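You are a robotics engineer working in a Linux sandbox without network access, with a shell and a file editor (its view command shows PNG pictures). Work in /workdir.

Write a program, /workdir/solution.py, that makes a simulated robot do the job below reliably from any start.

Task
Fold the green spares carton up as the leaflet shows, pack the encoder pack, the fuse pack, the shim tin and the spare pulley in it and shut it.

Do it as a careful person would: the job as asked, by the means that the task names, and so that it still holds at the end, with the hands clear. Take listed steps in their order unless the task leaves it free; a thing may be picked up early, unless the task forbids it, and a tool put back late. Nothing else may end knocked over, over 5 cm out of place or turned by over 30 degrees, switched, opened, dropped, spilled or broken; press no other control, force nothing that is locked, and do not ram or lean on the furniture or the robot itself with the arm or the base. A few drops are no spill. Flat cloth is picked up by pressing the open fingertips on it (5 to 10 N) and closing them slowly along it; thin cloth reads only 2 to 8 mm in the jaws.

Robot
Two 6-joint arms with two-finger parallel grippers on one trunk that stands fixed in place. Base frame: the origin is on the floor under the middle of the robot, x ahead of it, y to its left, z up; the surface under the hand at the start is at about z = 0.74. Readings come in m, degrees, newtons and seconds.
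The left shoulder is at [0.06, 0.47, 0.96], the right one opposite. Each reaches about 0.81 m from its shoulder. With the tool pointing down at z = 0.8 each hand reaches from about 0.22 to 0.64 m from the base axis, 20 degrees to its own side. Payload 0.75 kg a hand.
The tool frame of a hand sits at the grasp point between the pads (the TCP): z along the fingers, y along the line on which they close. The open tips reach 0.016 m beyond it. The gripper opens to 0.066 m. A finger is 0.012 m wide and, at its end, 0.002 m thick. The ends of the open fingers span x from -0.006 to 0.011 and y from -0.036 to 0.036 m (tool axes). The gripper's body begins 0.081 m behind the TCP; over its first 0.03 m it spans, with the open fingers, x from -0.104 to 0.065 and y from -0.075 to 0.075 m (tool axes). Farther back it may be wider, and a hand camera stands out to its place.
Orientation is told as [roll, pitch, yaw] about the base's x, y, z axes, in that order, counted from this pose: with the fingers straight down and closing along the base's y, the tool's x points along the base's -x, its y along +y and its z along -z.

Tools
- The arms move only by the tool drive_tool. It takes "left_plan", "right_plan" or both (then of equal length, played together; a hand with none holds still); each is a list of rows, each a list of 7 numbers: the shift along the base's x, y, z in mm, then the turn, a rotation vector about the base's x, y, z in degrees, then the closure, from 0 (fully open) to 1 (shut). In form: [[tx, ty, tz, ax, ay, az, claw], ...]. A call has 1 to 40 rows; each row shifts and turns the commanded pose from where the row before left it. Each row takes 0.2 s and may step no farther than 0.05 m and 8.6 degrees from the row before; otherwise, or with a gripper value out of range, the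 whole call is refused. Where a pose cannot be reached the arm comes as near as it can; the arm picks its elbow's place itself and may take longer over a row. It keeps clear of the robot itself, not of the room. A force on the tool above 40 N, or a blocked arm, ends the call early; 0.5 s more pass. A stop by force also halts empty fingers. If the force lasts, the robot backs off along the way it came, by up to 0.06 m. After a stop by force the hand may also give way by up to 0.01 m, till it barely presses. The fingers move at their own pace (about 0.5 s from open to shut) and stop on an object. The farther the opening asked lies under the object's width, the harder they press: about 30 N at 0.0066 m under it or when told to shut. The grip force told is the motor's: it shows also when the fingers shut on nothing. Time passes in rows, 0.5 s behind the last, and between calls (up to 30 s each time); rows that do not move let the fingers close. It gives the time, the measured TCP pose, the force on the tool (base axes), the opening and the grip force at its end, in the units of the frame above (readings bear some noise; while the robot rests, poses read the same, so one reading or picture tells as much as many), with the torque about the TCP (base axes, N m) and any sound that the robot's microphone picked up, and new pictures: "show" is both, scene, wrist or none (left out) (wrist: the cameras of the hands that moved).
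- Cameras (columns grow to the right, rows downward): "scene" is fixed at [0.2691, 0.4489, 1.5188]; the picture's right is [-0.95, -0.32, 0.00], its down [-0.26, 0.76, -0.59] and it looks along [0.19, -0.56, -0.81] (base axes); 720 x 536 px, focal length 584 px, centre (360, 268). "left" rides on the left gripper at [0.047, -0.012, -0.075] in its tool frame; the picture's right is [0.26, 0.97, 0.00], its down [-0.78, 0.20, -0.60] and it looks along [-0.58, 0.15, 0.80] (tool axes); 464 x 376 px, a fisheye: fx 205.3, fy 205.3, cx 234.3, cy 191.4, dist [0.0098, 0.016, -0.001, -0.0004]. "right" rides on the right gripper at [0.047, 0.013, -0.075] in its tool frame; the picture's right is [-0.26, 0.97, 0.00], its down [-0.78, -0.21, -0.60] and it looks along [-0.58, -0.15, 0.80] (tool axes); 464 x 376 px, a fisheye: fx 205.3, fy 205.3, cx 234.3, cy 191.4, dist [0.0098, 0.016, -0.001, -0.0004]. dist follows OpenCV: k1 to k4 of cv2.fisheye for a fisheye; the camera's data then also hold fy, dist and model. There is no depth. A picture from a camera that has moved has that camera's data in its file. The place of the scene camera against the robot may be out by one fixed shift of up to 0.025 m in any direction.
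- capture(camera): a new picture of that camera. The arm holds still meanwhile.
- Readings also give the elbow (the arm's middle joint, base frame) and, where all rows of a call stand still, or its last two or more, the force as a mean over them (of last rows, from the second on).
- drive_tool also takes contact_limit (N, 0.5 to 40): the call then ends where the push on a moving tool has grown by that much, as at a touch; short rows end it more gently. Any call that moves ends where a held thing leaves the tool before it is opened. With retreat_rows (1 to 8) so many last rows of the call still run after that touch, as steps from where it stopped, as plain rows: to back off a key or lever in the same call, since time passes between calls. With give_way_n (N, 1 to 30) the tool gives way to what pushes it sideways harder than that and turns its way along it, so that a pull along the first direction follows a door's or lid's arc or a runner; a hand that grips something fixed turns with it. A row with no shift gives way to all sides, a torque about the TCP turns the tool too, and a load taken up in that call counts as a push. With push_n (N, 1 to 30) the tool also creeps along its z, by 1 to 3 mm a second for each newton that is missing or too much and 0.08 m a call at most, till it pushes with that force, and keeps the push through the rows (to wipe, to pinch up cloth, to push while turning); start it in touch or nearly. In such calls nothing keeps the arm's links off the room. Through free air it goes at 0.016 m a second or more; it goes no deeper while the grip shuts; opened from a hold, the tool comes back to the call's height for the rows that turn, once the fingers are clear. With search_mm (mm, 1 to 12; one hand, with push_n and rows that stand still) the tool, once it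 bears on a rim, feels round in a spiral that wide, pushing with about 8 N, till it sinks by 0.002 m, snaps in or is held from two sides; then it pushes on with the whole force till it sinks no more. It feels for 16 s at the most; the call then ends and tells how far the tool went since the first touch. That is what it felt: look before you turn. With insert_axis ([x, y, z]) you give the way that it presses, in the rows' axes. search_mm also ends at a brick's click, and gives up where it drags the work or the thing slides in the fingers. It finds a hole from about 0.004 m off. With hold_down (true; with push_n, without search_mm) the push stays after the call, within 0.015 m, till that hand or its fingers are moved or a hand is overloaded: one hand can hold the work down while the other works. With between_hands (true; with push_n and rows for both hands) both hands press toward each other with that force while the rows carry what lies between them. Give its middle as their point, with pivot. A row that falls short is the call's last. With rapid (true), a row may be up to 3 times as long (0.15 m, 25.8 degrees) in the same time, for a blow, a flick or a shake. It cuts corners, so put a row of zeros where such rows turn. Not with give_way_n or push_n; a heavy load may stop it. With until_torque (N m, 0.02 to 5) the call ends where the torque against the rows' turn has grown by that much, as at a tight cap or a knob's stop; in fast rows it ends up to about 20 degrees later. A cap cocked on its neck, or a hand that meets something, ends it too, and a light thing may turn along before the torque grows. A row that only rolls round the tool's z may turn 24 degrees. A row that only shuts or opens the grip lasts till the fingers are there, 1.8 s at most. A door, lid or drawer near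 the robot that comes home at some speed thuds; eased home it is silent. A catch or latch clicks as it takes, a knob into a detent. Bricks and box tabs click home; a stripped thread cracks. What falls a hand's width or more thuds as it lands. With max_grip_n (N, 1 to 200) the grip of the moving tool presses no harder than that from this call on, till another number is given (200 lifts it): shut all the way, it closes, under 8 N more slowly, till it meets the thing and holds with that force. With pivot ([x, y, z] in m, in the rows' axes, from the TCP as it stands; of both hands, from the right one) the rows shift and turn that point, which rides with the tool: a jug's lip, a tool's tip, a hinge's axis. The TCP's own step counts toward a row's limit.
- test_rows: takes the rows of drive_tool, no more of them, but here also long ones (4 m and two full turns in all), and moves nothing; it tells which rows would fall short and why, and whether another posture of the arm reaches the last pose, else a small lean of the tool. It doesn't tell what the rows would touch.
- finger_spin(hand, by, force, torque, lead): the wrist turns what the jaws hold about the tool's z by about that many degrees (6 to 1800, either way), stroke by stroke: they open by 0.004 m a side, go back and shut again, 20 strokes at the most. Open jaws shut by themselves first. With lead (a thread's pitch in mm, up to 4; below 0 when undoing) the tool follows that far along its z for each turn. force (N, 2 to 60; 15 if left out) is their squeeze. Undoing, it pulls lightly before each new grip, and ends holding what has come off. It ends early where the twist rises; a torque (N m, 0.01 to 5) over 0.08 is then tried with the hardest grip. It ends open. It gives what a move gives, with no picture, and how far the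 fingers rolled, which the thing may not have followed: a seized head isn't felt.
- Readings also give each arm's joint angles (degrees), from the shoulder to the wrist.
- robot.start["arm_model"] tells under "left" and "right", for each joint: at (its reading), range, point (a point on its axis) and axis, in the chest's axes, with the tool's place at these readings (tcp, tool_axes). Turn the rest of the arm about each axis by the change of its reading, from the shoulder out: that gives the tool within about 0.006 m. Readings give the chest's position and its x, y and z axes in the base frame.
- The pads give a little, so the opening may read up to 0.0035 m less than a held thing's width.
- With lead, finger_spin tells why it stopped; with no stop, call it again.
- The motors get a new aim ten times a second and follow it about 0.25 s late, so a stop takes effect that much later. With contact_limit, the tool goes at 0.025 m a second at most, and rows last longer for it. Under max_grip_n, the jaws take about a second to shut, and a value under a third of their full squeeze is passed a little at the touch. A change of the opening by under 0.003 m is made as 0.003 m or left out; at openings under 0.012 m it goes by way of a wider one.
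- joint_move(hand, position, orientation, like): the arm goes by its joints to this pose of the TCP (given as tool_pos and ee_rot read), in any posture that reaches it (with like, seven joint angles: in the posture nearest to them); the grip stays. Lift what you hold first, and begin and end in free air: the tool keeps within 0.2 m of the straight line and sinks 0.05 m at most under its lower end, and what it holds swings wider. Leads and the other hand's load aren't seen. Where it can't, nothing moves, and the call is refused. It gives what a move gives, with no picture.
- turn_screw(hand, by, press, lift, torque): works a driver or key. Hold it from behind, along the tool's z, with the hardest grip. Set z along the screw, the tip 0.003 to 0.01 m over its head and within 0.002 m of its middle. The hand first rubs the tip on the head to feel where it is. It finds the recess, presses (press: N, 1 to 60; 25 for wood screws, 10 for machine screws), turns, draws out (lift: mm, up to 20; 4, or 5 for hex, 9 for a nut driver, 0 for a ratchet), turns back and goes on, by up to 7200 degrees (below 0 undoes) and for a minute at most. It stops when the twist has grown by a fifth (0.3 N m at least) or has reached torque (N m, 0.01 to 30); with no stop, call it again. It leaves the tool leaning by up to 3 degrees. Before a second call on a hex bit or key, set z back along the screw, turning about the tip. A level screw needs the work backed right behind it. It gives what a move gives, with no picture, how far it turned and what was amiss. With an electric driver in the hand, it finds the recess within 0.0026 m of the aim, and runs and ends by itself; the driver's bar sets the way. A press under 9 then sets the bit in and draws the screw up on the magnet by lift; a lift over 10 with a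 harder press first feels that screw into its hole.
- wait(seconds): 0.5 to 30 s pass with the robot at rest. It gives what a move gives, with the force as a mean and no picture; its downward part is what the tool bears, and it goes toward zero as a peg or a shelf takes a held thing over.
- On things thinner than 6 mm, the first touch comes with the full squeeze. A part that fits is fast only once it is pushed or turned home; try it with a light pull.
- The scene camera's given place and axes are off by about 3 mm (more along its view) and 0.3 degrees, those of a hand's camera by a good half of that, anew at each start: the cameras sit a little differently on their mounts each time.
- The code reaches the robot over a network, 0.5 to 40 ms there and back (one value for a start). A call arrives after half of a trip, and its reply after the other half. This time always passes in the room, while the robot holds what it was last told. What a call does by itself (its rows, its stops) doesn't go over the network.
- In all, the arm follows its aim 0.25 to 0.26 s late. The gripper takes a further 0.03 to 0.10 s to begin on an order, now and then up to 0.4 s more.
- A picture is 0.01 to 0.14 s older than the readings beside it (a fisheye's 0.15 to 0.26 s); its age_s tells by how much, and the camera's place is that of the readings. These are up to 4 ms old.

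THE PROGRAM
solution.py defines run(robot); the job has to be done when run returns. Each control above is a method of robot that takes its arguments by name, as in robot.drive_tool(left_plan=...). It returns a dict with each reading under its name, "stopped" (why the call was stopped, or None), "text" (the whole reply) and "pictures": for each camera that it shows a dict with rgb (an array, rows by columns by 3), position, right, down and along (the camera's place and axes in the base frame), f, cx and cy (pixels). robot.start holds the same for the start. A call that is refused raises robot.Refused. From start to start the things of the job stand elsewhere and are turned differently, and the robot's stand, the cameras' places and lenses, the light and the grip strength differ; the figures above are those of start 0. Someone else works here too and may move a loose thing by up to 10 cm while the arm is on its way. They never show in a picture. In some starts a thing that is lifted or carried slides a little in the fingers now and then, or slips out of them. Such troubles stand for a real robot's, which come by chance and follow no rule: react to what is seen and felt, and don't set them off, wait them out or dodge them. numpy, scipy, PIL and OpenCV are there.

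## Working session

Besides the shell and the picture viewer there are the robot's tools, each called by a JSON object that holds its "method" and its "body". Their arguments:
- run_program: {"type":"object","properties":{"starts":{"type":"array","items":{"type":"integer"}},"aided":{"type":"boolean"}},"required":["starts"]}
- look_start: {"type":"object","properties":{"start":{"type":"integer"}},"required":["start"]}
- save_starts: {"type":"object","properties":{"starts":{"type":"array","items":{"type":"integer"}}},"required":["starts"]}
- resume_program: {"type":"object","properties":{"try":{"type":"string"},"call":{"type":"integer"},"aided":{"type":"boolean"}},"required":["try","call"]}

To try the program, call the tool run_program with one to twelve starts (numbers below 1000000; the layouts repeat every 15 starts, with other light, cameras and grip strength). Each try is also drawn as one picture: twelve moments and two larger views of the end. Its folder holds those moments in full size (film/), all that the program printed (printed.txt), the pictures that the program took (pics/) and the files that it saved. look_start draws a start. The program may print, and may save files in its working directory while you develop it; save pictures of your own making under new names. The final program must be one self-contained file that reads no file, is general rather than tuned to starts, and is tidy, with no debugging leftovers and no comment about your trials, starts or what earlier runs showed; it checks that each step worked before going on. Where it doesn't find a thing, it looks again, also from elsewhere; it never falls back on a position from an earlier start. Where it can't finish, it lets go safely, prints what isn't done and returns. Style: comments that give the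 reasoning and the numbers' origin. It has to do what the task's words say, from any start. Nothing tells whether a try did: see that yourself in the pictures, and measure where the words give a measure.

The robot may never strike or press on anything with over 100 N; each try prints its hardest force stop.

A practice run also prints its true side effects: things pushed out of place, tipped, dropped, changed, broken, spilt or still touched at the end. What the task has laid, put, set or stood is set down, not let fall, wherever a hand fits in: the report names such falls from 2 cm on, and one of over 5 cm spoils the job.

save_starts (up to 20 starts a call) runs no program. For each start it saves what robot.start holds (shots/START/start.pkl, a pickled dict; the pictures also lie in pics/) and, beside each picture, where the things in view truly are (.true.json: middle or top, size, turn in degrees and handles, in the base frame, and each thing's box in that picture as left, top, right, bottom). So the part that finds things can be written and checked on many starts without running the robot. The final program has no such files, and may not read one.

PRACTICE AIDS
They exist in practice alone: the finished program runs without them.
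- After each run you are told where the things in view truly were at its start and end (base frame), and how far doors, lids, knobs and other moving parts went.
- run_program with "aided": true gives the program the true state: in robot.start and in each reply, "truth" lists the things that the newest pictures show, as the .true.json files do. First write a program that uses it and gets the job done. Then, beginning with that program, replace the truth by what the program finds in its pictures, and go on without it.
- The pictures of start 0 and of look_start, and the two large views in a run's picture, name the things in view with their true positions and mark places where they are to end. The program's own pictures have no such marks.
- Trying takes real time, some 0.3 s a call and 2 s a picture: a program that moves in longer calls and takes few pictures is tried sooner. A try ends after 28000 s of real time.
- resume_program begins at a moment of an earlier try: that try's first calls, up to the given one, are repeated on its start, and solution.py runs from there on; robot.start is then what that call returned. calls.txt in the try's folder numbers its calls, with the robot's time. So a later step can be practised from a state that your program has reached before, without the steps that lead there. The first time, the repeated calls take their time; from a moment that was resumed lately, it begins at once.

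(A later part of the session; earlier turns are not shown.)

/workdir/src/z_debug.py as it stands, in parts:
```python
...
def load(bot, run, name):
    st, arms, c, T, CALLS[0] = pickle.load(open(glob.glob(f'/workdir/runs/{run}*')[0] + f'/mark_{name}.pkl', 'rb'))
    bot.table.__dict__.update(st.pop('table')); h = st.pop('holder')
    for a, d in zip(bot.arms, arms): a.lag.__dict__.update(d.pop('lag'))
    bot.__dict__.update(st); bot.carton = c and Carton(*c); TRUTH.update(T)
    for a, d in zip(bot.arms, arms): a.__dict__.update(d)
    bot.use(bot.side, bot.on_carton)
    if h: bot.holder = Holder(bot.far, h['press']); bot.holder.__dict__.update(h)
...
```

```bash
cd /workdir; cat src/e_table.py
```

```text
# ---------------------------------------------------------------- laying the table out

# Places for the left fingertips to look down from (x, y, lean away from the robot). From the
# first the two cameras see all but what the fingers hide; the others look behind them.
LOOKOUTS = [(350, 190, 0), (470, 110, 10), (330, 290, 0), (480, 250, 15), (280, 110, 0)]
LOOKOUT_HEIGHT = 240  # over the tallest thing on the table, the 210 mm roller


def survey(bot, wanted=(), unsure=()):
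    """Looks down with both hands till the carton and the wanted items have been seen."""
    missing, carton = set(wanted), None
    for x, y, lean in LOOKOUTS:
        bot.use(1)
        for arm in bot.arms:
            arm.tip = BETWEEN
        bot.glide(*([To((*arm.at[:2], max(arm.at[2], LOOKOUT_HEIGHT - 60))),
                     To((x, y * arm.side, LOOKOUT_HEIGHT), ry(-lean), OPEN)] for arm in bot.arms))
        views = [bot.view(arm) for arm in bot.arms]
        for arm, view in zip(bot.arms, views):
            if not arm.mount.any():
                arm.mount = mount_error(view, arm.pose[1], arm.opening)
                view.mount = arm.pose[1] @ arm.mount
        guess = (carton or bot.carton or Carton((400, 0, 0))).copy()
        if carton is None:
            search(guess, views, (120, 120, 42) if bot.carton else (144, 204, 66))
        for arm, view in zip(bot.arms, views):
            found = locate(carton or guess, view, (3, 3, 1) if carton else (30, 30, 10), unsure)
            if found is None:
                view.fix = view.guess
            else:
                carton = bot.carton = found
                arm.fix = view.fix
            missing -= set(bot.table.take_in(view, arm.side))
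        if carton and not missing:
            return
    raise Trouble('not found: ' + ', '.join(sorted(missing) + ['the carton'] * (carton is None)))


def choose_place(table):
    """Where the carton is folded (x, y), and the x at which it is packed and shut. Both arms
    reach all of its front near (385, 0), and all of its lid once it is drawn in to x = 295.
    The hands need a lane 370 mm wide."""
    x = max(385, table.edge() + 145)
    lane = table.standing()[(MAP[:, 0, 0] > x - 110) & (MAP[:, 0, 0] < x + 215)].sum(0)
    y = min(range(-60, 61, 10), key=lambda y: lane[abs(MAP[0, :, 1] - y) < 185].sum() + 5 * abs(y))
    return x, y, max(295, table.edge() + 80)


# Outermost points of a hand's body in tool axes: the rail's ends and both cameras.
BODY = np.array([(x, y, -78) for x in (-15, 25) for y in (-75, 75)]
                + [(x, y, z) for x, z in ((66, -72), (66, -105), (-105, -90), (-105, -140)) for y in (-28, 28)])


def within_reach(arm, at, R):
    """Whether a hand can stand there, 25 mm short of its full reach, with its body over the
    trays and clear of the robot's platform (x < 172, up to 90 mm over the table)."""
    p, tool = arm.as_read(V(*at), R)
    q = inverse(arm.shoulder, p, tool, V(-50 * arm.side, 20, 80, 0, 80, 0))
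    body = p + BODY @ tool.T - TABLE * UP
    return (in_range(q) and 40 < q[2] < 165 and q[1] < 62 and 15 < q[4] and abs(q[5]) < 160
            and body[:, 2].min() > 35 and np.all((body[:, 0] > 185) | (body[:, 2] > 102)))


Grasp = namedtuple('Grasp', 'arm yaw lean width')
GRASP_HEIGHT = 5  # of the fingertips over an item's foot
ITEM_GRIP = 8     # N: many times an item's weight, and light on the card packs


def choose_grasp(bot, name):
    """The most upright grasp that has room for the fingers, across the narrow side if it can be."""
    pose, (length, width, _) = bot.table.items[name], ITEMS[name]
    room, options = room_round(bot.table.taken(but=name)), []
    for arm in bot.arms:
        for by in range(0, 360, 90 if length > width else 15):
            yaw, span = wrap(pose[2] + by), length if by % 180 else width
            fingers = pose[:2] + np.outer((1, -1), rz(yaw)[:2, 1]) * (span / 2 + 15)
            cost = (abs(yaw + 20 * arm.side) / 60 + 4 * (span > width) + max(0, 20 - room[cell(fingers)].min())
                    + 6 * (arm.side * pose[1] < 0))
            options += [(cost + abs(lean) / 8, Grasp(arm, yaw, lean, span)) for lean in range(-36, 37, 12)]
    for _, grasp in sorted(options, key=lambda option: option[0]):
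        if all(within_reach(grasp.arm, (*pose[:2], z), rz(grasp.yaw) @ ry(grasp.lean)) for z in (GRASP_HEIGHT, 80)):
            return grasp
    raise Trouble(f'the {name} is out of reach')


def over(xy, z, yaw, lean, width=None):
    """Fingers that lean reach a little past the item's middle, so that their pads lie on it."""
    return To(V(*xy[:2], z) - rz(yaw)[:, 0] * 7 * sind(lean), rz(yaw) @ ry(lean), width)


def transfer(bot, arm, to, height=110):
    """Brings an empty hand to a place by way of a height that clears the open carton's walls."""
    there = V(*to.at)
    bot.glide(**bot.way(arm, [To((*arm.at[:2], max(arm.at[2], height))),
                              To((*there[:2], max(there[2], height)), to.R, to.width), to]))


def pick_up(bot, name):
    """Takes an item in the fingers, looking at it from close by first. Returns the grasp."""
    bot.use(1)
    for _ in range(4):
        pose, grasp = bot.table.items[name], choose_grasp(bot, name)
        arm, (_, yaw, lean, width) = grasp.arm, grasp
        arm.tip = BETWEEN
        transfer(bot, arm, over(pose, 60, yaw, lean, OPEN))
        view = bot.view(arm)
        seen = find_item(view, colours(view), name, pose, 140)
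        if seen is None:
            survey(bot, [name])
            continue
        turned = wrap(seen[2] - pose[2], 180) if 'pack' in name else 0
        bot.table.items[name] = seen
        if norm(seen[:2] - pose[:2]) < 22 and abs(turned) < 15:
            break
    else:
        raise Trouble(f'the {name} is not where it was seen')
    arm.fix, yaw = view.fix, yaw + turned
    bot.glide(**bot.way(arm, [over(seen, 27, yaw, lean, min(OPEN, width + 22))]), within=2)
    bot.move(**bot.way(arm, [over(seen, GRASP_HEIGHT, yaw, lean)]), step=8, rest=1)
    if arm.at[2] > GRASP_HEIGHT + 7:
        raise Trouble(f'the fingers do not get down beside the {name}')
    bot.move(**bot.way(arm, [To(width=0)]), rest=4, max_grip_n=ITEM_GRIP)
    check_held(arm, name, width)
    return Grasp(arm, yaw, lean, width)


def check_held(arm, name, width):
    if not width - 6 < arm.opening < width + 4:  # the pads give by up to 3.5 mm
        raise Trouble(f'the {name} is not in the fingers')


def set_down(bot, name, grasp, xy, yaw, floor, gap):
    """Lowers the held item on to a surface and lets go by `gap` only when it stands there."""
    arm = grasp.arm
    bot.glide(**bot.way(arm, [over(xy, floor + GRASP_HEIGHT + 24, yaw, grasp.lean)]), within=2, step=15)
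    check_held(arm, name, grasp.width)
    down = over(xy, floor + GRASP_HEIGHT - 1, yaw, grasp.lean)
    down.force = -2 * UP
    bot.move(**bot.way(arm, [down]), step=6, rest=2)
    height = arm.at[2] - floor - GRASP_HEIGHT
    bot.move(**bot.way(arm, [To(width=min(OPEN, arm.opening + gap))]), rest=2, max_grip_n=200)
    bot.move(**bot.way(arm, [To(arm.at + 25 * UP)]), step=10)
    return height


def kept_clear(bot):
    """The lane that the hands work in and all that the blank sweeps on its way there."""
    taken = (abs(MAP[..., 1] - bot.place[1]) < 200).astype('u1')
    for share in np.linspace(0, 1, 8):
        pose = bot.carton.pose + share * (V(*bot.place[:2], 0) - bot.carton.pose)
        for panel in PANELS.values():
            paint(taken, pose[:2] + np.array(panel.outline) @ rz(pose[2])[:2, :2].T)
    return taken


def lay_aside(bot, name):
    """Moves an item that is in the way to the nearest free spot, square to the robot."""
    lane = room_round(kept_clear(bot))
    if lane[cell(bot.table.items[name])] > 35:
        return
    grasp = pick_up(bot, name)
    arm, pose = grasp.arm, bot.table.items[name]
    room = room_round(bot.table.taken(but=name) | (1 - bot.table.seen))
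    x, y = MAP[::6, ::6, 0], MAP[::6, ::6, 1]
    cost = norm(MAP[::6, ::6] - pose[:2]) + 20 * np.maximum(0, 65 - room[::6, ::6])
    cost[(lane[::6, ::6] < 48) | (x < bot.table.edge() + 50) | (y * arm.side < 0) | (abs(y) > 360)] = np.inf
    square_on = 0 if grasp.width == ITEMS[name][1] else 90
    yaw = grasp.yaw - wrap(grasp.yaw - square_on, 180) if 'pack' in name else grasp.yaw
    spots = MAP[::6, ::6].reshape(-1, 2)[np.argsort(cost, None)[:np.isfinite(cost).sum()]]
    spot, yaw = next(((s, w) for s in spots for w in (yaw, grasp.yaw)
                      if within_reach(arm, (*s, GRASP_HEIGHT), rz(w) @ ry(grasp.lean))
                      and within_reach(arm, (*s, 80), np.eye(3))), (pose[:2], grasp.yaw))
    high = GRASP_HEIGHT + 40  # over the trays' rims
    bot.glide(**bot.way(arm, [over(pose, high, grasp.yaw, grasp.lean), over(spot, high, yaw, grasp.lean)]), step=22)
    set_down(bot, name, grasp, spot, yaw, 0, 18)
    bot.table.items[name] = V(*spot, pose[2] + yaw - grasp.yaw)
    if lane[cell(spot)] < 35:
        raise Trouble(f'there is no free spot for the {name}')


# ---------------------------------------------------------------- holding the carton

SLANT = rx(-45)             # near hand: the lower finger can slide under a flap
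PRESS = rx(30) @ rz(-90)    # far hand: both fingertips down, the body out of the way


def press_down(bot, at, force, width=None, R=None):
    """Sets the far fingertips on card that lies on the table, wherever they meet it."""
    arm = bot.far
    bot.glide(far=[To(V(*at) + 9 * UP, R, width)], within=2.5)
    bot.move(far=[To(at, force=-6 * UP)], step=5, rest=1)
    for _ in range(3):
        here = arm.at
        bot.move(far=[To(here, force=-force * UP)], rest=1)
        if here[2] - arm.at[2] < 2:
            break
    if abs(arm.at[2] - at[2]) > 9:
        raise Trouble('the holding fingers do not rest on the card')
    bot.holder = Holder(arm, -force * UP)


def hold(bot, u, v, force=14, look=True, unsure=()):
    """The far hand presses the carton on the table. While the carton lies tilted on a finger
    it cannot be measured, and the hand's last fix for this attitude is used."""
    arm = bot.far
    arm.tip = BETWEEN
    way = [To((u, v - 10, 90), PRESS, OPEN), To((u, v, 35))]
    if look:
        bot.approach(arm, way, unsure=unsure)
        arm.hold_fix = arm.fix
    else:
        arm.fix = arm.hold_fix
        bot.glide(far=way)
    press_down(bot, (u, v, CARD), force)


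def let_go(bot, height=90):
    """The holder takes its force off before it rises, so that it doesn't drag the carton."""
    if bot.holder:
        bot.holder, here = None, bot.far.at
        bot.move(far=[To(here), To(here + 9 * UP)], step=3)
        bot.glide(far=[To(V(*here[:2], height) - V(0, 10, 0))])


def work_from(bot, side, height=130):
    """Makes the hand on that side the near one, with both hands out of each other's way."""
    let_go(bot)
    bot.use(side, on_carton=True)
    for arm in bot.arms:
        arm.tip = BETWEEN
    bot.glide(*([To((*arm.at[:2], max(arm.at[2], height - 30))), To((0, 150 * s, height), rx(-30 * s), OPEN)]
                for arm, s in ((bot.near, 1), (bot.far, -1))))


def slide(bot, pose, v=0):
    """Slides the carton to a pose by two fingertips; they grip the card better than the table does."""
    for _ in range(4):
        hold(bot, 0, v, 12)
        arm, old = bot.far, Frame(bot.carton.pose, bot.side)
        new = Frame(pose, bot.side)
        R = old.axes.T @ new.axes
        goal = old.axes.T @ (new.origin - old.origin) + R @ arm.at
        pull = 4 * (goal - arm.at) / max(norm(goal - arm.at), 10)
        for _ in range(3):
            bot.move(far=[To(goal, R @ PRESS, force=pull - 12 * UP)], step=10, swing=3, rest=1)
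            short = (goal - arm.at) * [1, 1, 0]
            if norm(short) < 5:
                break
            pull = np.clip(pull + 0.7 * arm.spring() @ short * [1, 1, 0], -9, 9)
        bot.carton.pose = V(*(pose[:2] - (old.axes @ short)[:2]), pose[2])
        bot.use(bot.side, on_carton=True)
        let_go(bot, 50)
        bot.look(arm)
        if norm(bot.carton.pose[:2] - pose[:2]) < 14 and abs(bot.carton.pose[2] - pose[2]) < 4:
            return
    raise Trouble('the carton does not slide into place')


def lay_out(bot):
    work_from(bot, -1 if bot.carton.pose[1] > bot.place[1] - 20 else 1)
    pose = V(*bot.place[:2], 0)
    if norm(bot.carton.pose[:2] - pose[:2]) > 12 or abs(bot.carton.pose[2]) > 3:
        slide(bot, pose)
```

```bash
cd /workdir; cat src/f_front.py
```

```text
# ---------------------------------------------------------------- folding: sides and front

# Card springs back: a crease keeps some 0.6 of the angle it was held at, and takes about ten
# seconds to get there. So each is folded past its right angle, as far as it goes, and held.
DWELL = 9
KEEPS = 0.6


def check_fold(bot, name, least, span=(0, 100)):
    bot.look(bot.near, unsure={name: span})
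    if bot.carton.angles[name] < least:
        raise Trouble(f'the {name} stands at {bot.carton.angles[name]:.0f} degrees only')


def round_u(angle, radius, hinge=91.5):
    """A point on the left side's swing, the way out from its hinge and the way on."""
    out = V(0, cosd(angle), sind(angle))
    return V(0, hinge, CARD / 2) + radius * out, out, np.cross((1, 0, 0), out)


def prise_up(bot):
    """No finger gets under flat card, and friction on a flap's edge is too weak to crease it.
    So the far flap is pinned and the whole blank lifted by its near edge: the long lever creases
    the far flap, and the near finger ends under the near one."""
    arm = bot.near
    hold(bot, 0, -104)
    arm.tip = LOWER
    bot.approach(arm, [To((0, 150, 80), SLANT, OPEN), To((0, 146, 22))])
    slant_fix = arm.fix
    bot.approach(arm, [To((0, 146, 22), rx(-5))], moved=False)  # upright, the tip keeps the edge
    edge = V(0, 135.3, 0)
    bot.glide([To(edge + (0, 4, 7))], within=2)
    bot.move([To(edge + (0, 4, -1), force=-UP)], step=4)
    away = arm.frame.axes.T @ (arm.pose[0] - arm.shoulder) * [1, 1, 0]
    away *= 1.2 / norm(away)  # pushing along the arm, where it is stiff

    def poke(angle):
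        at, out, on = round_u(angle, 226.8, -91.5)
        return To(at, force=away - 6 * out + on)

    def lift(angle):
        at, _, on = round_u(angle, 214, -91.5)
        return To(at, force=on)

    bot.move([To(edge, force=away + (0, -6, -2))], step=4, rest=1)
    bot.move([poke(a) for a in (0, 0.5, 1, 2, 3, 5, 8, 12, 16, 20, 24, 28)], step=8)
    bot.wait(4)
    bot.move([poke(a) for a in (24, 20, 16, 12)] + [To(poke(12).at), To(round_u(12, 245, -91.5)[0])], step=12)
    arm.fix = slant_fix
    bot.glide([To((0, 155, 25), SLANT), To((0, 146, 12))], step=15)
    bot.move([To((0, 140, 5)), To((0, 123, 4))] + [lift(a) for a in (10, 20, 30, 36, 42)], step=12)
    bot.wait(5)
    bot.move([lift(a) for a in (30, 20, 10)] + [To((0, 123, 2))], step=15)
    let_go(bot, 50)
    bot.carton.angles[f'{bot.far.name} side'] = 42 * KEEPS * 0.9
    hold(bot, 0, -15, look=False)


def fold_side(bot):
    arm, name, other = bot.near, bot.mine('side'), f'{bot.far.name} side'
    if bot.carton.angles[name] < 10:
        prise_up(bot)
    else:
        hold(bot, 0, -15, unsure={name: (0, 70)})
        arm.tip = LOWER
        bot.approach(arm, [To((0, 150, 80), SLANT, OPEN), To((0, 146, 22))], moved=False)
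        bot.glide([To((0, 142, 7))], within=2)
        bot.move([To((0, 139, 2)), To((0, 125, 3))], step=6)

    def push(angle, radius=32, force=4):
        at, _, on = round_u(angle, radius)
        return To(at, force=force * on)

    bot.move([push(a) for a in np.linspace(15, 110, 7)], step=10)
    bot.servo([push(a, 31) for a in (120, 128, 130)])  # at 135 the ears meet the walls
    bot.wait(DWELL + 2)
    bot.move([push(a, 33, 0) for a in range(120, 50, -15)] + [To((0, 120, 30))], step=10)
    bot.glide([To((0, 140, 70))])
    bot.carton.angles[name] = 80
    bot.look(arm, unsure={name: (0, 96), other: (0, 96)})
    if bot.carton.angles[name] < 70:
        raise Trouble(f'the {name} has not stayed up')


def fold_front_ear(bot):
    """The ear is taken in the fork of the fingers, low down, and the wrist rolls with it. Pushed
    at its top, it would bend the side in instead."""
    arm, name, width = bot.near, bot.mine('front ear'), 28
    if not bot.holder:
        hold(bot, 10, -35)
    arm.tip = V(3, width / 2, 16)

    def push(angle, force=0, back=0, z=12):
        along, on = V(-cosd(angle), -sind(angle), 0), V(sind(angle), -cosd(angle), 0)
        roll = 0.7 * angle
        at = V(-58.2, 92.5, z) + 42 * along - on * (1.5 + 9 * sind(angle - roll) + back)
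        return To(at, rz(roll), width, force * on)

    start = max(0, bot.carton.angles[name] - 5)
    bot.approach(arm, [push(start, back=12, z=85), push(start, back=12, z=58)], moved=False)
    bot.glide([push(start, back=12, z=52)], within=2.5)
    bot.move([push(start, back=12), push(start, 1)], step=12)
    bot.move([push(a, 2) for a in np.arange(start + 10, 99, 15)], step=10, swing=8)
    bot.servo([push(104, 2)], again=1)  # the side leans in with it, which folds it to some 135
    bot.wait(DWELL)
    bot.move([push(89), push(74), push(60, back=8)], step=12, swing=8)
    bot.glide([push(60, back=8, z=70)], step=20)
    check_fold(bot, name, 62)


def raise_front_wall(bot):
    """The far hand lifts the carton by its side, for the near finger to get under the front."""
    near, far, R = bot.near, bot.far, rx(-48)
    if far.hold_fix is None:
        hold(bot, 10, -35)
    let_go(bot)
    near.tip, far.tip = LOWER, BETWEEN
    side = bot.carton.angles[f'{far.name} side']

    def pinch(lift, radius=24, width=0):
        tilt = ry(lift / 4.2)  # the carton rocks on its lid's end
        at = V(200, 0, 0) + tilt @ V(-235, -91.5 - radius * cosd(side), 1.5 + radius * sind(side))
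        return To(at, tilt @ rx(90 - side + min(lift / 3, 6)), width)

    under = V(-140, 72, 4)
    bot.approach(far, [pinch(0, 95, 33), pinch(0, 62, 33)])
    bot.approach(near, [To(under + (0, 30, 90), R, OPEN), To(under + (0, 28, 22))], moved=False)
    bot.glide([To(under + (0, 26, 8))], [pinch(0, 52, 33)], within=2)
    bot.move(far=[pinch(0, width=33), pinch(0)], step=15, rest=3, max_grip_n=20)
    bot.move(far=[pinch(28)], step=10, rest=1)
    bot.move([To(under + (0, 25, 2)), To(under)], step=10)
    bot.move(far=[pinch(2), pinch(2, width=33)], step=12, rest=2, max_grip_n=200)
    bot.move(far=[pinch(0, 80, 33)], step=15)
    hold(bot, 60, -25, 15, look=False)
    bot.look(near, unsure={'front wall': (0, 24)})

    def push(angle, force=3.5):
        out, on = V(-cosd(angle), 0, sind(angle)), V(sind(angle), 0, cosd(angle))
        return To(V(-61.5 - 12, 72, 1.5 - 12) + 72 * out - 1.5 * on, force=force * on)  # the tip reaches past the edge

    bot.move([push(a) for a in (20, 30, 45, 60)], step=10)
    bot.servo([push(a) for a in (75, 86, 88)])  # past 90 it would shut the sides out
    bot.wait(DWELL)
    bot.move([push(a, 0) for a in (80, 65, 50, 42)], step=12)
    bot.glide([To(push(42).at + (0, 40, 25))], step=20)
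    check_fold(bot, 'front wall', 40, (0, 75))


def pair(first, second, force=(0, 0, 0), lean=0):
    """The pose that puts the two fingertips at two points, with the fingers pointing down."""
    y = V(*second) - first
    z = ry(lean) @ UP
    z -= y * (y @ z) / (y @ y)
    axes = np.c_[np.cross(y, z), y, z]
    return To((V(*first) + second) / 2, axes / np.linalg.norm(axes, axis=0), min(norm(y), OPEN), force)


def hold_side_up(bot):
    """The far hand presses on the base with one fingertip and holds its side upright with the
    other, for the inner wall has to come down between the ears' roots."""
    arm = bot.far
    arm.tip = BETWEEN

    def span(z, outer, force=(0, 0, 0)):
        return pair((22, outer, z + 8), (22, -43, z), force, lean=12)

    bot.approach(arm, [span(90, -108.5), span(52, -108.5)])
    bot.glide(far=[span(48, -108.5)], within=2.5)
    press_down(bot, span(CARD, -108.5).at, 15)
    to = span(arm.at[2] - 4, -94, (0, 1, -15))
    bot.move(far=[to], step=3, rest=2)
    bot.holder = Holder(arm, to.force)


def up_front(angle):
    """The direction of a front panel that has been folded up by that angle."""
    return V(-cosd(angle), 0, sind(angle))


def on_inner_wall(angle, radius, top):
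    """A point on the inner wall's outer face, at `angle` from upright, with the front wall up."""
    return (V(-61.5, 58, 44.5) + 6.9 * up_front(90 + top) + radius * up_front(90 + angle)
            + 1.5 * up_front(angle))


def roll_inner_wall(bot):
    """The near hand's upper finger rolls the inner wall over while its lower one holds the side
    upright. Then the wrist turns, so that the jaws stand astride the double wall."""
    arm = bot.near
    let_go(bot, 60)
    hold_side_up(bot)
    arm.tip = BETWEEN
    start = bot.carton.angles['front wall']

    def rise(angle, force, back=0):
        upper = V(-61.5 - 9 - back, 58, 1.5 - 16) + 94.7 * up_front(angle)
        return pair(upper, upper + (8, 46, -46), force * up_front(angle + 90))

    def roll(angle, force, lower_v, drop, inward=0, drag=0, lower_u=8):
        upper = on_inner_wall(angle, 29, min(angle, 88))
        upper[0] += 4 if angle > 90 else -5 - max(0, 20 - angle) / 4  # the finger's edge touches
        return pair(upper, (upper[0] + lower_u, lower_v, upper[2] - drop),
                    -force * up_front(angle) + drag * up_front(90 + angle) - V(0, inward, 0))

    def swivel(yaw, width):
        inner = on_inner_wall(120, 35, 95)
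        return pair(inner, inner + width * V(-sind(yaw), cosd(yaw), 0), -4 * up_front(120) + 2 * up_front(210))

    def sink(z, width, force):
        return To((-63 + width / 2, 58, z), rz(90), width, (3, 0, -force))

    first = rise(start, 0, 8)
    bot.approach(arm, [To(first.at + (0, 35, 45), first.R, first.width), To(first.at + (0, 30, 30))], moved=False)
    bot.glide([first], within=2)
    bot.move([rise(a, 3 * (a - start) / (90 - start)) for a in np.linspace(start, 85, 4)], step=12)
    extra = bot.servo([rise(90, 3.5), roll(5, 5, 104, 46), roll(18, 5.5, 104, 45), roll(30, 6, 102, 44)])
    extra = bot.servo([roll(35, 6, 93, 42, 2), roll(50, 6, 93, 37, 2), roll(65, 6, 93, 30, 2),
                       roll(80, 6, 93, 22, 2, 0, 3), roll(92, 7, 93, 17, 2, 0, 0),
                       roll(105, 8, 93, 12, 2, 1.5, 0), roll(118, 8, 93, 8, 2, 3, 0)], extra, (1, 0, 1))
    extra = bot.servo([swivel(*a) for a in ((10, 50), (30, 56), (50, 58), (70, 58), (90, 48))], extra, step=12)
    extra = bot.servo([sink(*a) for a in ((26, 40, 5), (20, 38, 6), (14, 38, 6), (9, 38, 4), (5, 38, 2))],
                      extra, (0, 0, 1), again=1)
    # Shut at the foot of the wall, the jaws bring the tabs over their slots.
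    bot.move([To((arm.at[0] - 14, 58, 5), rz(90), 0, extra)], rest=4, max_grip_n=200)


def let_side_go(bot):
    bot.holder, here = None, bot.far.at
    bot.move(far=[To(here - V(0, 8, 0), width=OPEN), To(here + (0, -8, 9))], step=3)
    bot.glide(far=[To(here + (0, -12, 85))])


def press_tabs_home(bot):
    """With the wall still pinched, the far hand presses on its top; the tabs click into their
    slots as the pinch opens."""
    near, far = bot.near, bot.far
    let_side_go(bot)
    bot.carton.angles.update({'left side': 90, 'right side': 90, 'left front ear': 90, 'right front ear': 90,
                              'front wall': 90, 'wall top': 75, 'inner wall': 105})
    bot.approach(far, [To((-56, -60, 80), rx(20), 0)])
    bot.glide(far=[To((-56, -60, 55))], within=2)
    heard = bot.move(far=[To((-56, -60, 46), force=-f * UP) for f in (4, 4, 12, 20, 26)], step=4, rest=2)
    heard += bot.move([To(width=20)], rest=3)
    here = far.at
    bot.move(far=[To(here), To(here + 10 * UP)], step=5)
    bot.glide([To(near.at + 70 * UP)], [To((-56, -90, 100), width=OPEN)], step=20)
    bot.carton.angles.update({'wall top': 90, 'inner wall': 90})
    if 'click' not in heard:
        raise Trouble('the tabs have not clicked')
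    bot.look(near)
```

```bash
cd /workdir; cat src/b_vision.py src/c_items.py
```

```text
# ---------------------------------------------------------------- seeing the carton

def project(cam, points):
    """Pixels of base-frame points in a wrist camera (OpenCV's fisheye model)."""
    x, y, z = np.moveaxis((points - cam['at']) @ cam['axes'], -1, 0)
    r = np.hypot(x, y) + 1e-9
    t = np.arctan2(r, z)
    t2, k = np.minimum(t * t, 3), cam['dist']
    s = t * (1 + t2 * (k[0] + t2 * (k[1] + t2 * (k[2] + t2 * k[3])))) / r
    return np.stack([x * s * cam['f'] + cam['cx'], y * s * cam['fy'] + cam['cy']], -1)


def sample(image, pixels):
    """An image's values at any array of pixels; 0 outside it."""
    flat = pixels.reshape(-1, 2).astype('f4')
    grid = np.resize(flat, (len(flat) // 1000 + 1, 1000, 2))
    out = cv2.remap(image, grid, None, cv2.INTER_LINEAR)
    return out.reshape(-1, *image.shape[2:])[:len(flat)].reshape(*pixels.shape[:-1], *image.shape[2:])


def square(size):
    return np.ones((size, size), 'u1')


class View:
    """A wrist picture. `fix` is the shift and turn (about the TCP) from where the hand is
    read to where it truly is; `trust` is how far off that may be."""

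    def __init__(self, picture, tcp, mount=0, fix=(0,) * 6, trust=(5, 5, 5, 3, 3, 3)):
        self.picture, self.tcp, self.mount = picture, tcp, mount
        self.guess, self.fix, self.trust = V(*fix), V(*fix), V(*trust)
        self.rgb = cv2.GaussianBlur(picture['rgb'].astype('f4'), (0, 0), 0.8)
        r, g, b = cv2.split(self.rgb)
        self.bright = r + g + b
        # The table has more red than green and the card more green than red, in any light.
        self.contrast = g - r
        green = self.contrast / (self.bright + 30)
        level = np.median(green[green > 0.06]) if (green > 0.06).sum() > 200 else 0.15
        self.green = green / np.float32(level)
        # The arms are dark and colourless; what they cover tells nothing.
        self.warm = (r - b) / (self.bright + 30)
        self.dark = ((self.green < 0.35) & (self.warm < 0.13)
                     & (self.bright < 0.55 * np.percentile(self.bright, 80))).astype('u1')
        covered = cv2.dilate(cv2.morphologyEx(self.dark, cv2.MORPH_OPEN, square(5)), square(7))
        self.free = np.pad(1 - covered[3:-3, 3:-3], 3).astype('f4')

    def camera(self):
        p, R = self.picture, turn(self.fix[3:])
        at = self.tcp + self.fix[:3] + R @ (p['position'] * 1000 + self.mount - self.tcp)
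        return dict(p, at=at, axes=R @ np.c_[p['right'], p['down'], p['along']])


def cast(R, t, eye, points):
    """How far along each ray from the eye to a point (1 = at it) the first panel lies."""
    nearest = np.full(len(points), np.inf)
    for i in range(len(NAMES)):
        e, d = R[i].T @ (eye - t[i]), (points - eye) @ R[i]
        for face in (0, CARD):
            s = (face - e[2]) / (d[:, 2] + 1e-9)
            hit = (s > 0) & (s < nearest) & (panel_at(e[:2] + s[:, None] * d[:, :2]) == i)
            nearest[hit] = s[hit]
    return nearest


Edges = namedtuple('Edges', 'flat panel pixel normal weight')


def visible_edges(carton, view, panels=range(len(NAMES))):
    """The edge points that should show in a view as green against something else."""
    (R, t), cam = carton.panels(), view.camera()
    eye, k = cam['at'], np.isin(EDGE_PANEL, panels)
    i = EDGE_PANEL[k]
    upper = (np.sum(R[:, :, 2] * (eye - t), 1) > CARD / 2)[i]  # the face turned to the eye
    flat = np.c_[EDGE_AT[k], CARD * upper]
    P = np.einsum('nij,nj->ni', R[i], flat) + t[i]
    out = np.einsum('nij,nj->ni', R[i], EDGE_OUT[k])
    face = R[i][:, :, 2] * np.where(upper, 1, -1)[:, None]
    along, pixel = np.cross(out, face), project(cam, P)
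    tangent = project(cam, P + along) - pixel
    length = norm(tangent) + 1e-9
    normal = tangent[:, ::-1] * [1, -1] / length[:, None]
    breadth = np.sum((pixel - project(cam, P - out)) * normal, 1)
    normal *= np.sign(breadth)[:, None]
    cut_shows = np.sum((project(cam, P - CARD * face) - pixel) * normal, 1) > 1  # it is brown
    distance = norm(P - eye)
    scale = distance / cam['f']
    past = np.cross(along, P - eye)
    past *= (np.sign(np.sum(past * out, 1)) / norm(past) * (1.5 * scale + 0.5))[:, None]
    ok = (((1 - cast(R, t, eye, P - 1.2 * out)) * distance < 2) & (abs(breadth) * scale > 0.12)
          & (np.isinf(cast(R, t, eye, P + past)) | cut_shows) & (sample(view.free, pixel) > 0.99))
    return Edges(flat[ok], i[ok], pixel[ok], normal[ok], np.minimum(1.5 * length[ok], 1))


def profile(view, edges, reach):
    """Across each edge point, every half pixel: how surely (0 to 1) and how sharply the
    green ends there, and the offsets."""
    offsets = np.arange(-reach - 2, reach + 2.01, 0.5)
    line = edges.pixel[:, None] + edges.normal[:, None] * offsets[:, None]
    green, contrast = sample(view.green, line), sample(view.contrast, line)
    drop = green[:, :-8] - green[:, 8:]
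    ok = (green[:, :-8] > 0.5) & (sample(view.free, line)[:, 4:-4] > 0.99)
    sharp = (contrast[:, 2:-6] - contrast[:, 6:-2]) * ok * (drop > 0.3)
    return np.clip(1.5 * drop, 0, 1) * ok, sharp, offsets[4:-4]


def support(carton, view, panels=range(len(NAMES))):
    """Weight of the edge points that should show, and of those that do."""
    edges = visible_edges(carton, view, panels)
    return edges.weight.sum(), edges.weight @ profile(view, edges, 2)[0].max(1)


def peaks(values, offsets):
    """Place of each row's highest value, between the samples, and that value."""
    k = values.argmax(1).clip(1, len(offsets) - 2)
    a, b, c = (values[np.arange(len(k)), k + j] for j in (-1, 0, 1))
    inside = values.argmax(1) == k
    step = np.clip(0.5 * (a - c) / np.minimum(a - 2 * b + c, -1e-3), -0.5, 0.5)
    return offsets[k] + step * (offsets[1] - offsets[0]), b * inside


def solve(misses, x, guess, trust, weight, reach):
    """Robust least squares on misses(x), in pixels, with a prior on x."""
    r = misses(x)
    J = np.stack([(r - misses(x + 0.01 * d)) / 0.01 for d in np.eye(len(x))], 1)
    for power in (1, 1, 2, 2):
        w = weight / (1 + (r / (0.3 * reach)) ** 2) ** power / (2 * max(1, reach / 4) ** 2)
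        H = J.T @ (J * w[:, None]) + np.diag(trust ** -2.)
        x = x + np.linalg.solve(H, J.T @ (w * r) - (x - guess) / trust ** 2)
        r = misses(x)
    return x


def fit(carton, view, guess, pose_trust, angle_trust, reaches, leave_out=()):
    """Moves the carton's pose, the given creases and the view's fix till the edges match."""
    names = list(angle_trust)
    panels = [i for i in range(len(NAMES)) if i not in leave_out]
    x = np.r_[carton.pose, view.fix, [carton.angles[n] for n in names]]
    x0 = np.r_[guess.pose, view.guess, [guess.angles[n] for n in names]]
    trust = np.r_[pose_trust, view.trust, list(angle_trust.values())]
    for reach in reaches:
        edges = visible_edges(carton, view, panels)
        _, sharp, offsets = profile(view, edges, reach)
        shift, height = peaks(sharp * np.exp(-0.5 * (offsets / (reach + 1)) ** 2 * (reach > 4)), offsets)
        found = edges.pixel + edges.normal * shift[:, None]

        def misses(x):
            carton.pose, view.fix = x[:3], x[3:9]
            carton.angles.update(zip(names, x[9:]))
            R, t = carton.panels()
            P = np.einsum('nij,nj->ni', R[edges.panel], edges.flat) + t[edges.panel]
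            return np.sum((found - project(view.camera(), P)) * edges.normal, 1)

        x = solve(misses, x, x0, trust, edges.weight * (height > 4), reach)


def scan(carton, view, name, low, high):
    """Sets a crease to the angle between low and high that the picture bears out best.
    Returns how many edge points more speak for it than against it."""
    trial, scores = carton.copy(), []
    for angle in np.arange(low, high + 0.1, 3):
        trial.angles[name] = angle
        expected, seen = support(trial, view, family(name))
        scores.append((seen - 0.4 * expected, angle))
    score, angle = max(scores)
    if score > 2:
        carton.angles[name] = angle
    return score


def search(carton, views, spans):
    """Coarse search for the carton within spans (x, y, yaw) of its pose: seen from where
    the cameras are, its panels have to be green and a band of table round it must not be."""
    folded = placed(carton.angles)
    grid = np.mgrid[-176:260:14, -147:148:14].reshape(2, -1).T.astype(float)
    on = np.array([folded[NAMES[i]][0] @ V(*p, CARD) + folded[NAMES[i]][1]
                   for p, i in zip(grid, panel_at(grid)) if i >= 0])
    gap = norm(grid[:, None] - on[:, :2]).min(1)
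    off = np.c_[grid, 0 * gap][(gap > 12) & (gap < 32)]
    points, sign = np.r_[on, off], np.r_[np.ones(len(on)), -np.ones(len(off))]
    images = [(cv2.GaussianBlur((2 * v.green.clip(0, 1) - 1) * v.free, (0, 0), 2), v.camera())
              for v in views]
    for steps in ((12, 12, 6), (3, 3, 2)):
        xs, ys, yaws = (c + np.arange(-s, s + 1, d) for c, s, d in zip(carton.pose, spans, steps))
        places = np.stack(np.meshgrid(xs, ys, [TABLE]), -1).reshape(-1, 1, 3)
        scores = np.array([sum(sample(image, project(cam, places + points @ rz(yaw).T)) @ sign
                               for image, cam in images) for yaw in yaws])
        i, j = np.unravel_index(scores.argmax(), scores.shape)
        carton.pose, spans = V(*places[j, 0, :2], yaws[i]), steps


def locate(carton, view, pose_trust, unsure=()):
    """The carton as a view shows it, starting from what is known, or None if the picture does
    not bear it out. `unsure` gives the range of each crease that may have changed."""
    found, guess = carton.copy(), carton.copy()
    view.fix = view.guess.copy()
    skipped = [i for name in unsure for i in family(name)]
    bent = {n: 2.5 for n in CREASES if abs(found.angles[n]) > 1 and NAMES.index(n) not in skipped}
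    fit(found, view, guess, pose_trust, bent, (20, 14, 9, 6, 4, 3, 2), skipped)
    if unsure:
        for name in unsure:
            scan(found, view, name, *unsure[name])
            guess.angles[name] = found.angles[name]
        bent = {n: 2.5 for n in CREASES if abs(found.angles[n]) > 1}
        fit(found, view, guess, pose_trust, bent, (5, 3, 2))
    expected, seen = support(found, view)
    view.match = seen / (expected + 15)
    return found if view.match > 0.5 else None


# The fingers' outline near the tips, measured in wrist pictures: for each straight edge its
# start (y from the jaw), its direction, a way out of the finger and the stretch used.
FINGER_LINES = [
    ((-1.44, 0, 16), (-0.305, 0.07, -1), (-1, 0, 0), range(3, 36, 2)),
    ((8.21, 2, 16), (0.206, 0.412, -1), (1, 1, 0), range(3, 36, 2)),
    ((0, 0, 15.35), (1, 0, 0), (0, 0, 1), range(7)),
]


def finger_edges(width):
    rows = [np.array([V(*start) + V(0, width / 2, 0) + s * V(*along), along, out]) * [1, side, 1]
            for side in (1, -1) for start, along, out, stretch in FINGER_LINES for s in stretch]
    return np.moveaxis(rows, 1, 0)


def mount_error(view, R, width):
    """How far (tool axes) a wrist camera sits from its given place, by its own fingertips."""
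    cam = view.camera()
    at, along, out = (a @ R.T for a in finger_edges(width))
    at, x = at + view.tcp, np.zeros(3)
    for reach in (10, 6, 3, 2):
        pixel = project(cam, at - R @ x)
        normal = (project(cam, at - R @ x + along) - pixel)[:, ::-1] * [1, -1]
        normal *= (np.sign(np.sum((project(cam, at - R @ x + out) - pixel) * normal, 1)) / norm(normal))[:, None]
        offsets = np.arange(-reach - 1, reach + 1.01, 0.5)
        bright = sample(view.bright, pixel[:, None] + normal[:, None] * offsets[:, None])
        shift, height = peaks(bright[:, 4:] - bright[:, :-4], offsets[2:-2])
        found = pixel + normal * shift[:, None]
        x = solve(lambda x: np.sum((found - project(cam, at - R @ x)) * normal, 1),
                  x, np.zeros(3), np.full(3, 2.), height > 25, reach)
    return x


# ---------------------------------------------------------------- seeing the spares

# Length, width and height, measured in the pictures; what is as long as wide is round.
ITEMS = {'encoder pack': (54, 38, 18), 'fuse pack': (50, 34, 18),
         'shim tin': (40, 40, 18), 'spare pulley': (39, 39, 17)}

# The part of the table that the arms work on, as a map with a cell every CELL mm.
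CELL = 1.5
MAP = np.moveaxis(np.mgrid[200:710:CELL, -460:460:CELL], 0, -1)


def cell(xy):
    k = np.round((np.asarray(xy)[..., :2] - MAP[0, 0]) / CELL).astype(int).clip(0, np.array(MAP.shape[:2]) - 1)
    return k[..., 0], k[..., 1]


def disc(diameter):
    return cv2.getStructuringElement(cv2.MORPH_ELLIPSE, (int(diameter / CELL) | 1,) * 2)


def colours(view):
    """Masks of each item's colour, of what is 'flat' (table or card) and of what is 'seen' (not
    behind an arm). Colours are taken against the table's, which takes out the camera's cast."""
    r, g, b = cv2.split(view.rgb)
    red, yellow = (r - g) / (view.bright + 15), (g - b) / (view.bright + 15)
    wood = (red > 0.02) & (red < 0.13) & (yellow > 0.04) & (yellow < 0.18)
    wood &= view.bright > 0.5 * np.percentile(view.bright, 80)
    if wood.sum() < 500:
        raise Trouble('the table is not in view')
    red, yellow = red - np.median(red[wood]), yellow - np.median(yellow[wood])
    light = view.bright / np.median(view.bright[wood])
    card = (red < -0.12) & (yellow > -0.11) & (view.green > 0.5)
    dark = (light < 0.5) & (abs(red + 0.04) < 0.06) & (yellow > -0.16) & (yellow < -0.02) | (light < 0.15)
    _, parts, sizes, _ = cv2.connectedComponentsWithStats(cv2.morphologyEx(dark.astype('u1'), cv2.MORPH_OPEN, square(3)))
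    arms = (parts > 0) & (sizes[parts, cv2.CC_STAT_AREA] > 12000)  # they join the dark rim
    seen = cv2.dilate(arms.astype('u1'), square(5)) == 0
    return {'encoder pack': (yellow < -0.16) & (red < -0.08),
            'fuse pack': (yellow > 0.09) & (abs(red) < 0.07),
            'shim tin': seen & (light > 0.45) & (yellow < -0.04) & (yellow > -0.15) & (red < -0.02) & ~card,
            'spare pulley': seen & dark,
            'flat': card | (abs(red) < 0.04) & (abs(yellow) < 0.05) & ~dark,
            'seen': seen}


def from_above(view, mask, z):
    """A mask laid on the map, as if all that it shows lay at height z over the table."""
    pixels = project(view.camera(), np.dstack([MAP, np.full(MAP.shape[:2], TABLE + z)]))
    return (sample(mask.astype('f4'), pixels) > 0.5).astype('u1')


def match_outline(outline, size, eye, top):
    """Place and yaw of the block or drum whose outline, thrown from the eye on the plane of its
    top, is most like a convex outline; and how far they still differ (mm)."""
    length, width, height = size
    angles = np.arange(0, 360, 10)
    ways = np.c_[cosd(angles), sind(angles)]
    reach = (outline @ ways.T).max(0)
    shrink = (eye[2] - top) / (eye[2] - top + height)  # the foot is farther from the eye
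    A, fits = np.c_[ways, np.ones(len(ways))], []
    for yaw in np.arange(0, 180, 2) if length > width else [0]:
        half = ((length * abs(cosd(angles - yaw)) + width * abs(sind(angles - yaw))) / 2
                if length > width else width / 2)
        x = np.r_[outline.mean(0), 0]
        for _ in range(3):
            rim = ways @ x[:2] + half
            miss = reach - x[2] - np.maximum(rim, shrink * rim + (1 - shrink) * ways @ eye[:2])
            x = x + np.linalg.lstsq(A, miss, rcond=None)[0]
        fits.append((np.hypot(miss.std(), x[2] / 2), x[0], x[1], yaw))
    misfit, *pose = min(fits)
    return V(*pose), misfit


def find_item(view, masks, name, near=None, within=np.inf, floor=0):
    """x, y and yaw of an item, or None. Of the patches of its colour the best shaped counts."""
    size = ITEMS[name]
    patch = from_above(view, masks[name], floor + size[2])
    patch = cv2.morphologyEx(patch, cv2.MORPH_OPEN, square(2))
    patch = cv2.morphologyEx(patch, cv2.MORPH_CLOSE, disc(16 if name == 'shim tin' else 7))  # over the print
    best = (3., None)
    for contour in cv2.findContours(patch, cv2.RETR_EXTERNAL, cv2.CHAIN_APPROX_SIMPLE)[0]:
        hull = cv2.convexHull(contour)
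        area = cv2.contourArea(hull)
        if 0.5 < area * CELL ** 2 / (size[0] * size[1]) < 2.2 and cv2.contourArea(contour) > 0.75 * area:
            pose, misfit = match_outline(MAP[hull[:, 0, 1], hull[:, 0, 0]], size, view.camera()['at'],
                                         TABLE + floor + size[2])
            if misfit < best[0] and (near is None or norm(pose[:2] - near[:2]) < within):
                best = misfit, pose
    view.misfit = best[0]
    return best[1]


def footprint(pose, size, grow=0):
    """Points round an item's foot."""
    length, width, _ = size
    a = np.arange(0, 360, 30)
    rim = np.c_[cosd(a), sind(a)]
    rim = (np.sign(rim) if length > width else rim) * (V(length, width) / 2 + grow)
    return pose[:2] + rim @ rz(pose[2])[:2, :2].T


def paint(image, outline):
    rows, columns = cell(outline)
    cv2.fillPoly(image, [np.c_[columns, rows].astype('i4')], 1)


def room_round(taken):
    """Each cell's distance from the nearest one that is taken."""
    return cv2.distanceTransform((taken == 0).astype('u1'), cv2.DIST_L2, 5) * CELL


class Table:
    """Where the items lie and what else stands on the table."""

    def __init__(self):
        self.items, self.packed = {}, {}
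        self.seen, self.flat = np.zeros((2, *MAP.shape[:2]), 'u1')

    def take_in(self, view, side):
        """Adds a view from above by the hand on that side. Returns the items it shows."""
        masks, shown = colours(view), []
        flat = masks['flat'].astype('u1')
        for name, size in ITEMS.items():
            pose = None if name in self.packed else find_item(view, masks, name)
            if pose is None:
                continue
            corners = [(*p, TABLE + z) for p in footprint(pose, size, 5) for z in (0, size[2])]
            cv2.fillConvexPoly(flat, cv2.convexHull(project(view.camera(), np.array(corners)).astype('i4')), 1)
            if side * pose[1] > 0 or name not in self.items:  # a hand judges best what it will pick up
                self.items[name] = pose
            shown.append(name)
        self.seen |= from_above(view, masks['seen'], 0)
        self.flat |= from_above(view, flat & masks['seen'], 0)  # parallax hides a different strip each time
        return shown

    def standing(self):
        """What stands about, without the thin rim of the card."""
        return cv2.morphologyEx(self.seen & (1 - self.flat), cv2.MORPH_OPEN, disc(9))

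    def taken(self, but):
        taken = self.standing()
        for name, pose in self.items.items():
            if name != but:
                paint(taken, footprint(pose, ITEMS[name]))
        return taken

    def edge(self):
        """x of the table's near edge."""
        middle = abs(MAP[0, :, 1]) < 330
        floor = self.standing()[:80, middle].sum(1) > 0.5 * self.seen[:80, middle].sum(1)
        return MAP[np.flatnonzero(np.r_[True, floor])[-1], 0, 0]
```

```bash
cd /workdir; python3 - <<'E'
import json,glob
f=sorted(glob.glob('shots/0/**/*.true.json',recursive=True))[0]
d=json.load(open(f))
for t in (d if isinstance(d,list) else d.get('things',d)):
    print({k:v for k,v in t.items() if k not in ('box','handles')})
E
```

```text
{'name': 'green spares carton', 'centre': [0.386, 0.016, 0.741], 'size': [0.183, 0.123, 0.003], 'yaw': -96.0, 'tilt': 0, 'foot_top_z': [0.74, 0.743]}
{'name': 'encoder pack', 'centre': [0.357, 0.216, 0.749], 'size': [0.054, 0.038, 0.018], 'yaw': 75.0, 'tilt': 0, 'foot_top_z': [0.74, 0.758]}
{'name': 'green spares carton inside', 'top': [0.388, 0.015, 0.743], 'size': [0.156, 0.086], 'yaw': -96.0}
{'name': 'fuse pack', 'centre': [0.584, -0.201, 0.749], 'size': [0.05, 0.034, 0.018], 'yaw': 51.0, 'tilt': 0, 'foot_top_z': [0.74, 0.758]}
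{'name': 'shim tin', 'centre': [0.363, -0.15, 0.749], 'size': [0.04, 0.04, 0.018], 'yaw': -88.0, 'tilt': 0, 'foot_top_z': [0.74, 0.758]}
{'name': 'spare pulley', 'centre': [0.477, 0.218, 0.748], 'size': [0.039, 0.039, 0.017], 'yaw': 172.0, 'tilt': 0, 'foot_top_z': [0.74, 0.757]}
{'name': 'green spares carton right side', 'centre': [0.375, -0.097, 0.741], 'moves': 'turns', 'axis': [-0.99, 0.1, 0.0], 'pivot': [0.377, -0.075, 0.741], 'now': 0.0, 'shut_open': [90.0, 0.0]}
{'name': 'green spares carton right back ear', 'centre': [0.457, -0.105, 0.741], 'moves': 'turns', 'axis': [-0.1, -0.99, 0.0], 'pivot': [0.432, -0.104, 0.741], 'now': 0.0, 'shut_open': [90.0, 0.0]}
{'name': 'green spares carton right front ear', 'centre': [0.29, -0.088, 0.741], 'moves': 'turns', 'axis': [0.1, 0.99, 0.0], 'pivot': [0.317, -0.091, 0.741], 'now': -0.0, 'shut_open': [90.0, 0.0]}
{'name': 'green spares carton back wall', 'centre': [0.469, 0.007, 0.741], 'moves': 'turns', 'axis': [-0.1, -0.99, 0.0], 'pivot': [0.448, 0.009, 0.741], 'now': -0.0, 'shut_open': [90.0, 0.0]}
{'name': 'green spares carton right lid wing', 'centre': [0.539, -0.104, 0.741], 'moves': 'turns', 'axis': [-0.99, 0.1, 0.0], 'pivot': [0.538, -0.088, 0.741], 'now': 0.0, 'shut_open': [90.0, 0.0]}
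{'name': 'green spares carton front wall', 'centre': [0.304, 0.024, 0.741], 'moves': 'turns', 'axis': [0.1, 0.99, 0.0], 'pivot': [0.325, 0.022, 0.741], 'now': -0.0, 'shut_open': [90.0, 0.0]}
{'name': 'green spares carton left front ear', 'centre': [0.313, 0.137, 0.741], 'moves': 'turns', 'axis': [0.1, 0.99, 0.0], 'pivot': [0.341, 0.135, 0.741], 'now': -0.0, 'shut_open': [90.0, 0.0]}
{'name': 'green spares carton wall top', 'centre': [0.279, 0.027, 0.741], 'moves': 'turns', 'axis': [0.1, 0.99, 0.0], 'pivot': [0.282, 0.027, 0.741], 'now': -0.0, 'shut_open': [90.0, 0.0]}
{'name': 'green spares carton lid', 'centre': [0.547, -0.001, 0.741], 'moves': 'turns', 'axis': [-0.1, -0.99, 0.0], 'pivot': [0.49, 0.005, 0.741], 'now': -0.0, 'shut_open': [90.0, 0.0]}
{'name': 'green spares carton left side', 'centre': [0.398, 0.128, 0.741], 'moves': 'turns', 'axis': [0.99, -0.1, 0.0], 'pivot': [0.396, 0.107, 0.741], 'now': 0.0, 'shut_open': [90.0, 0.0]}
```

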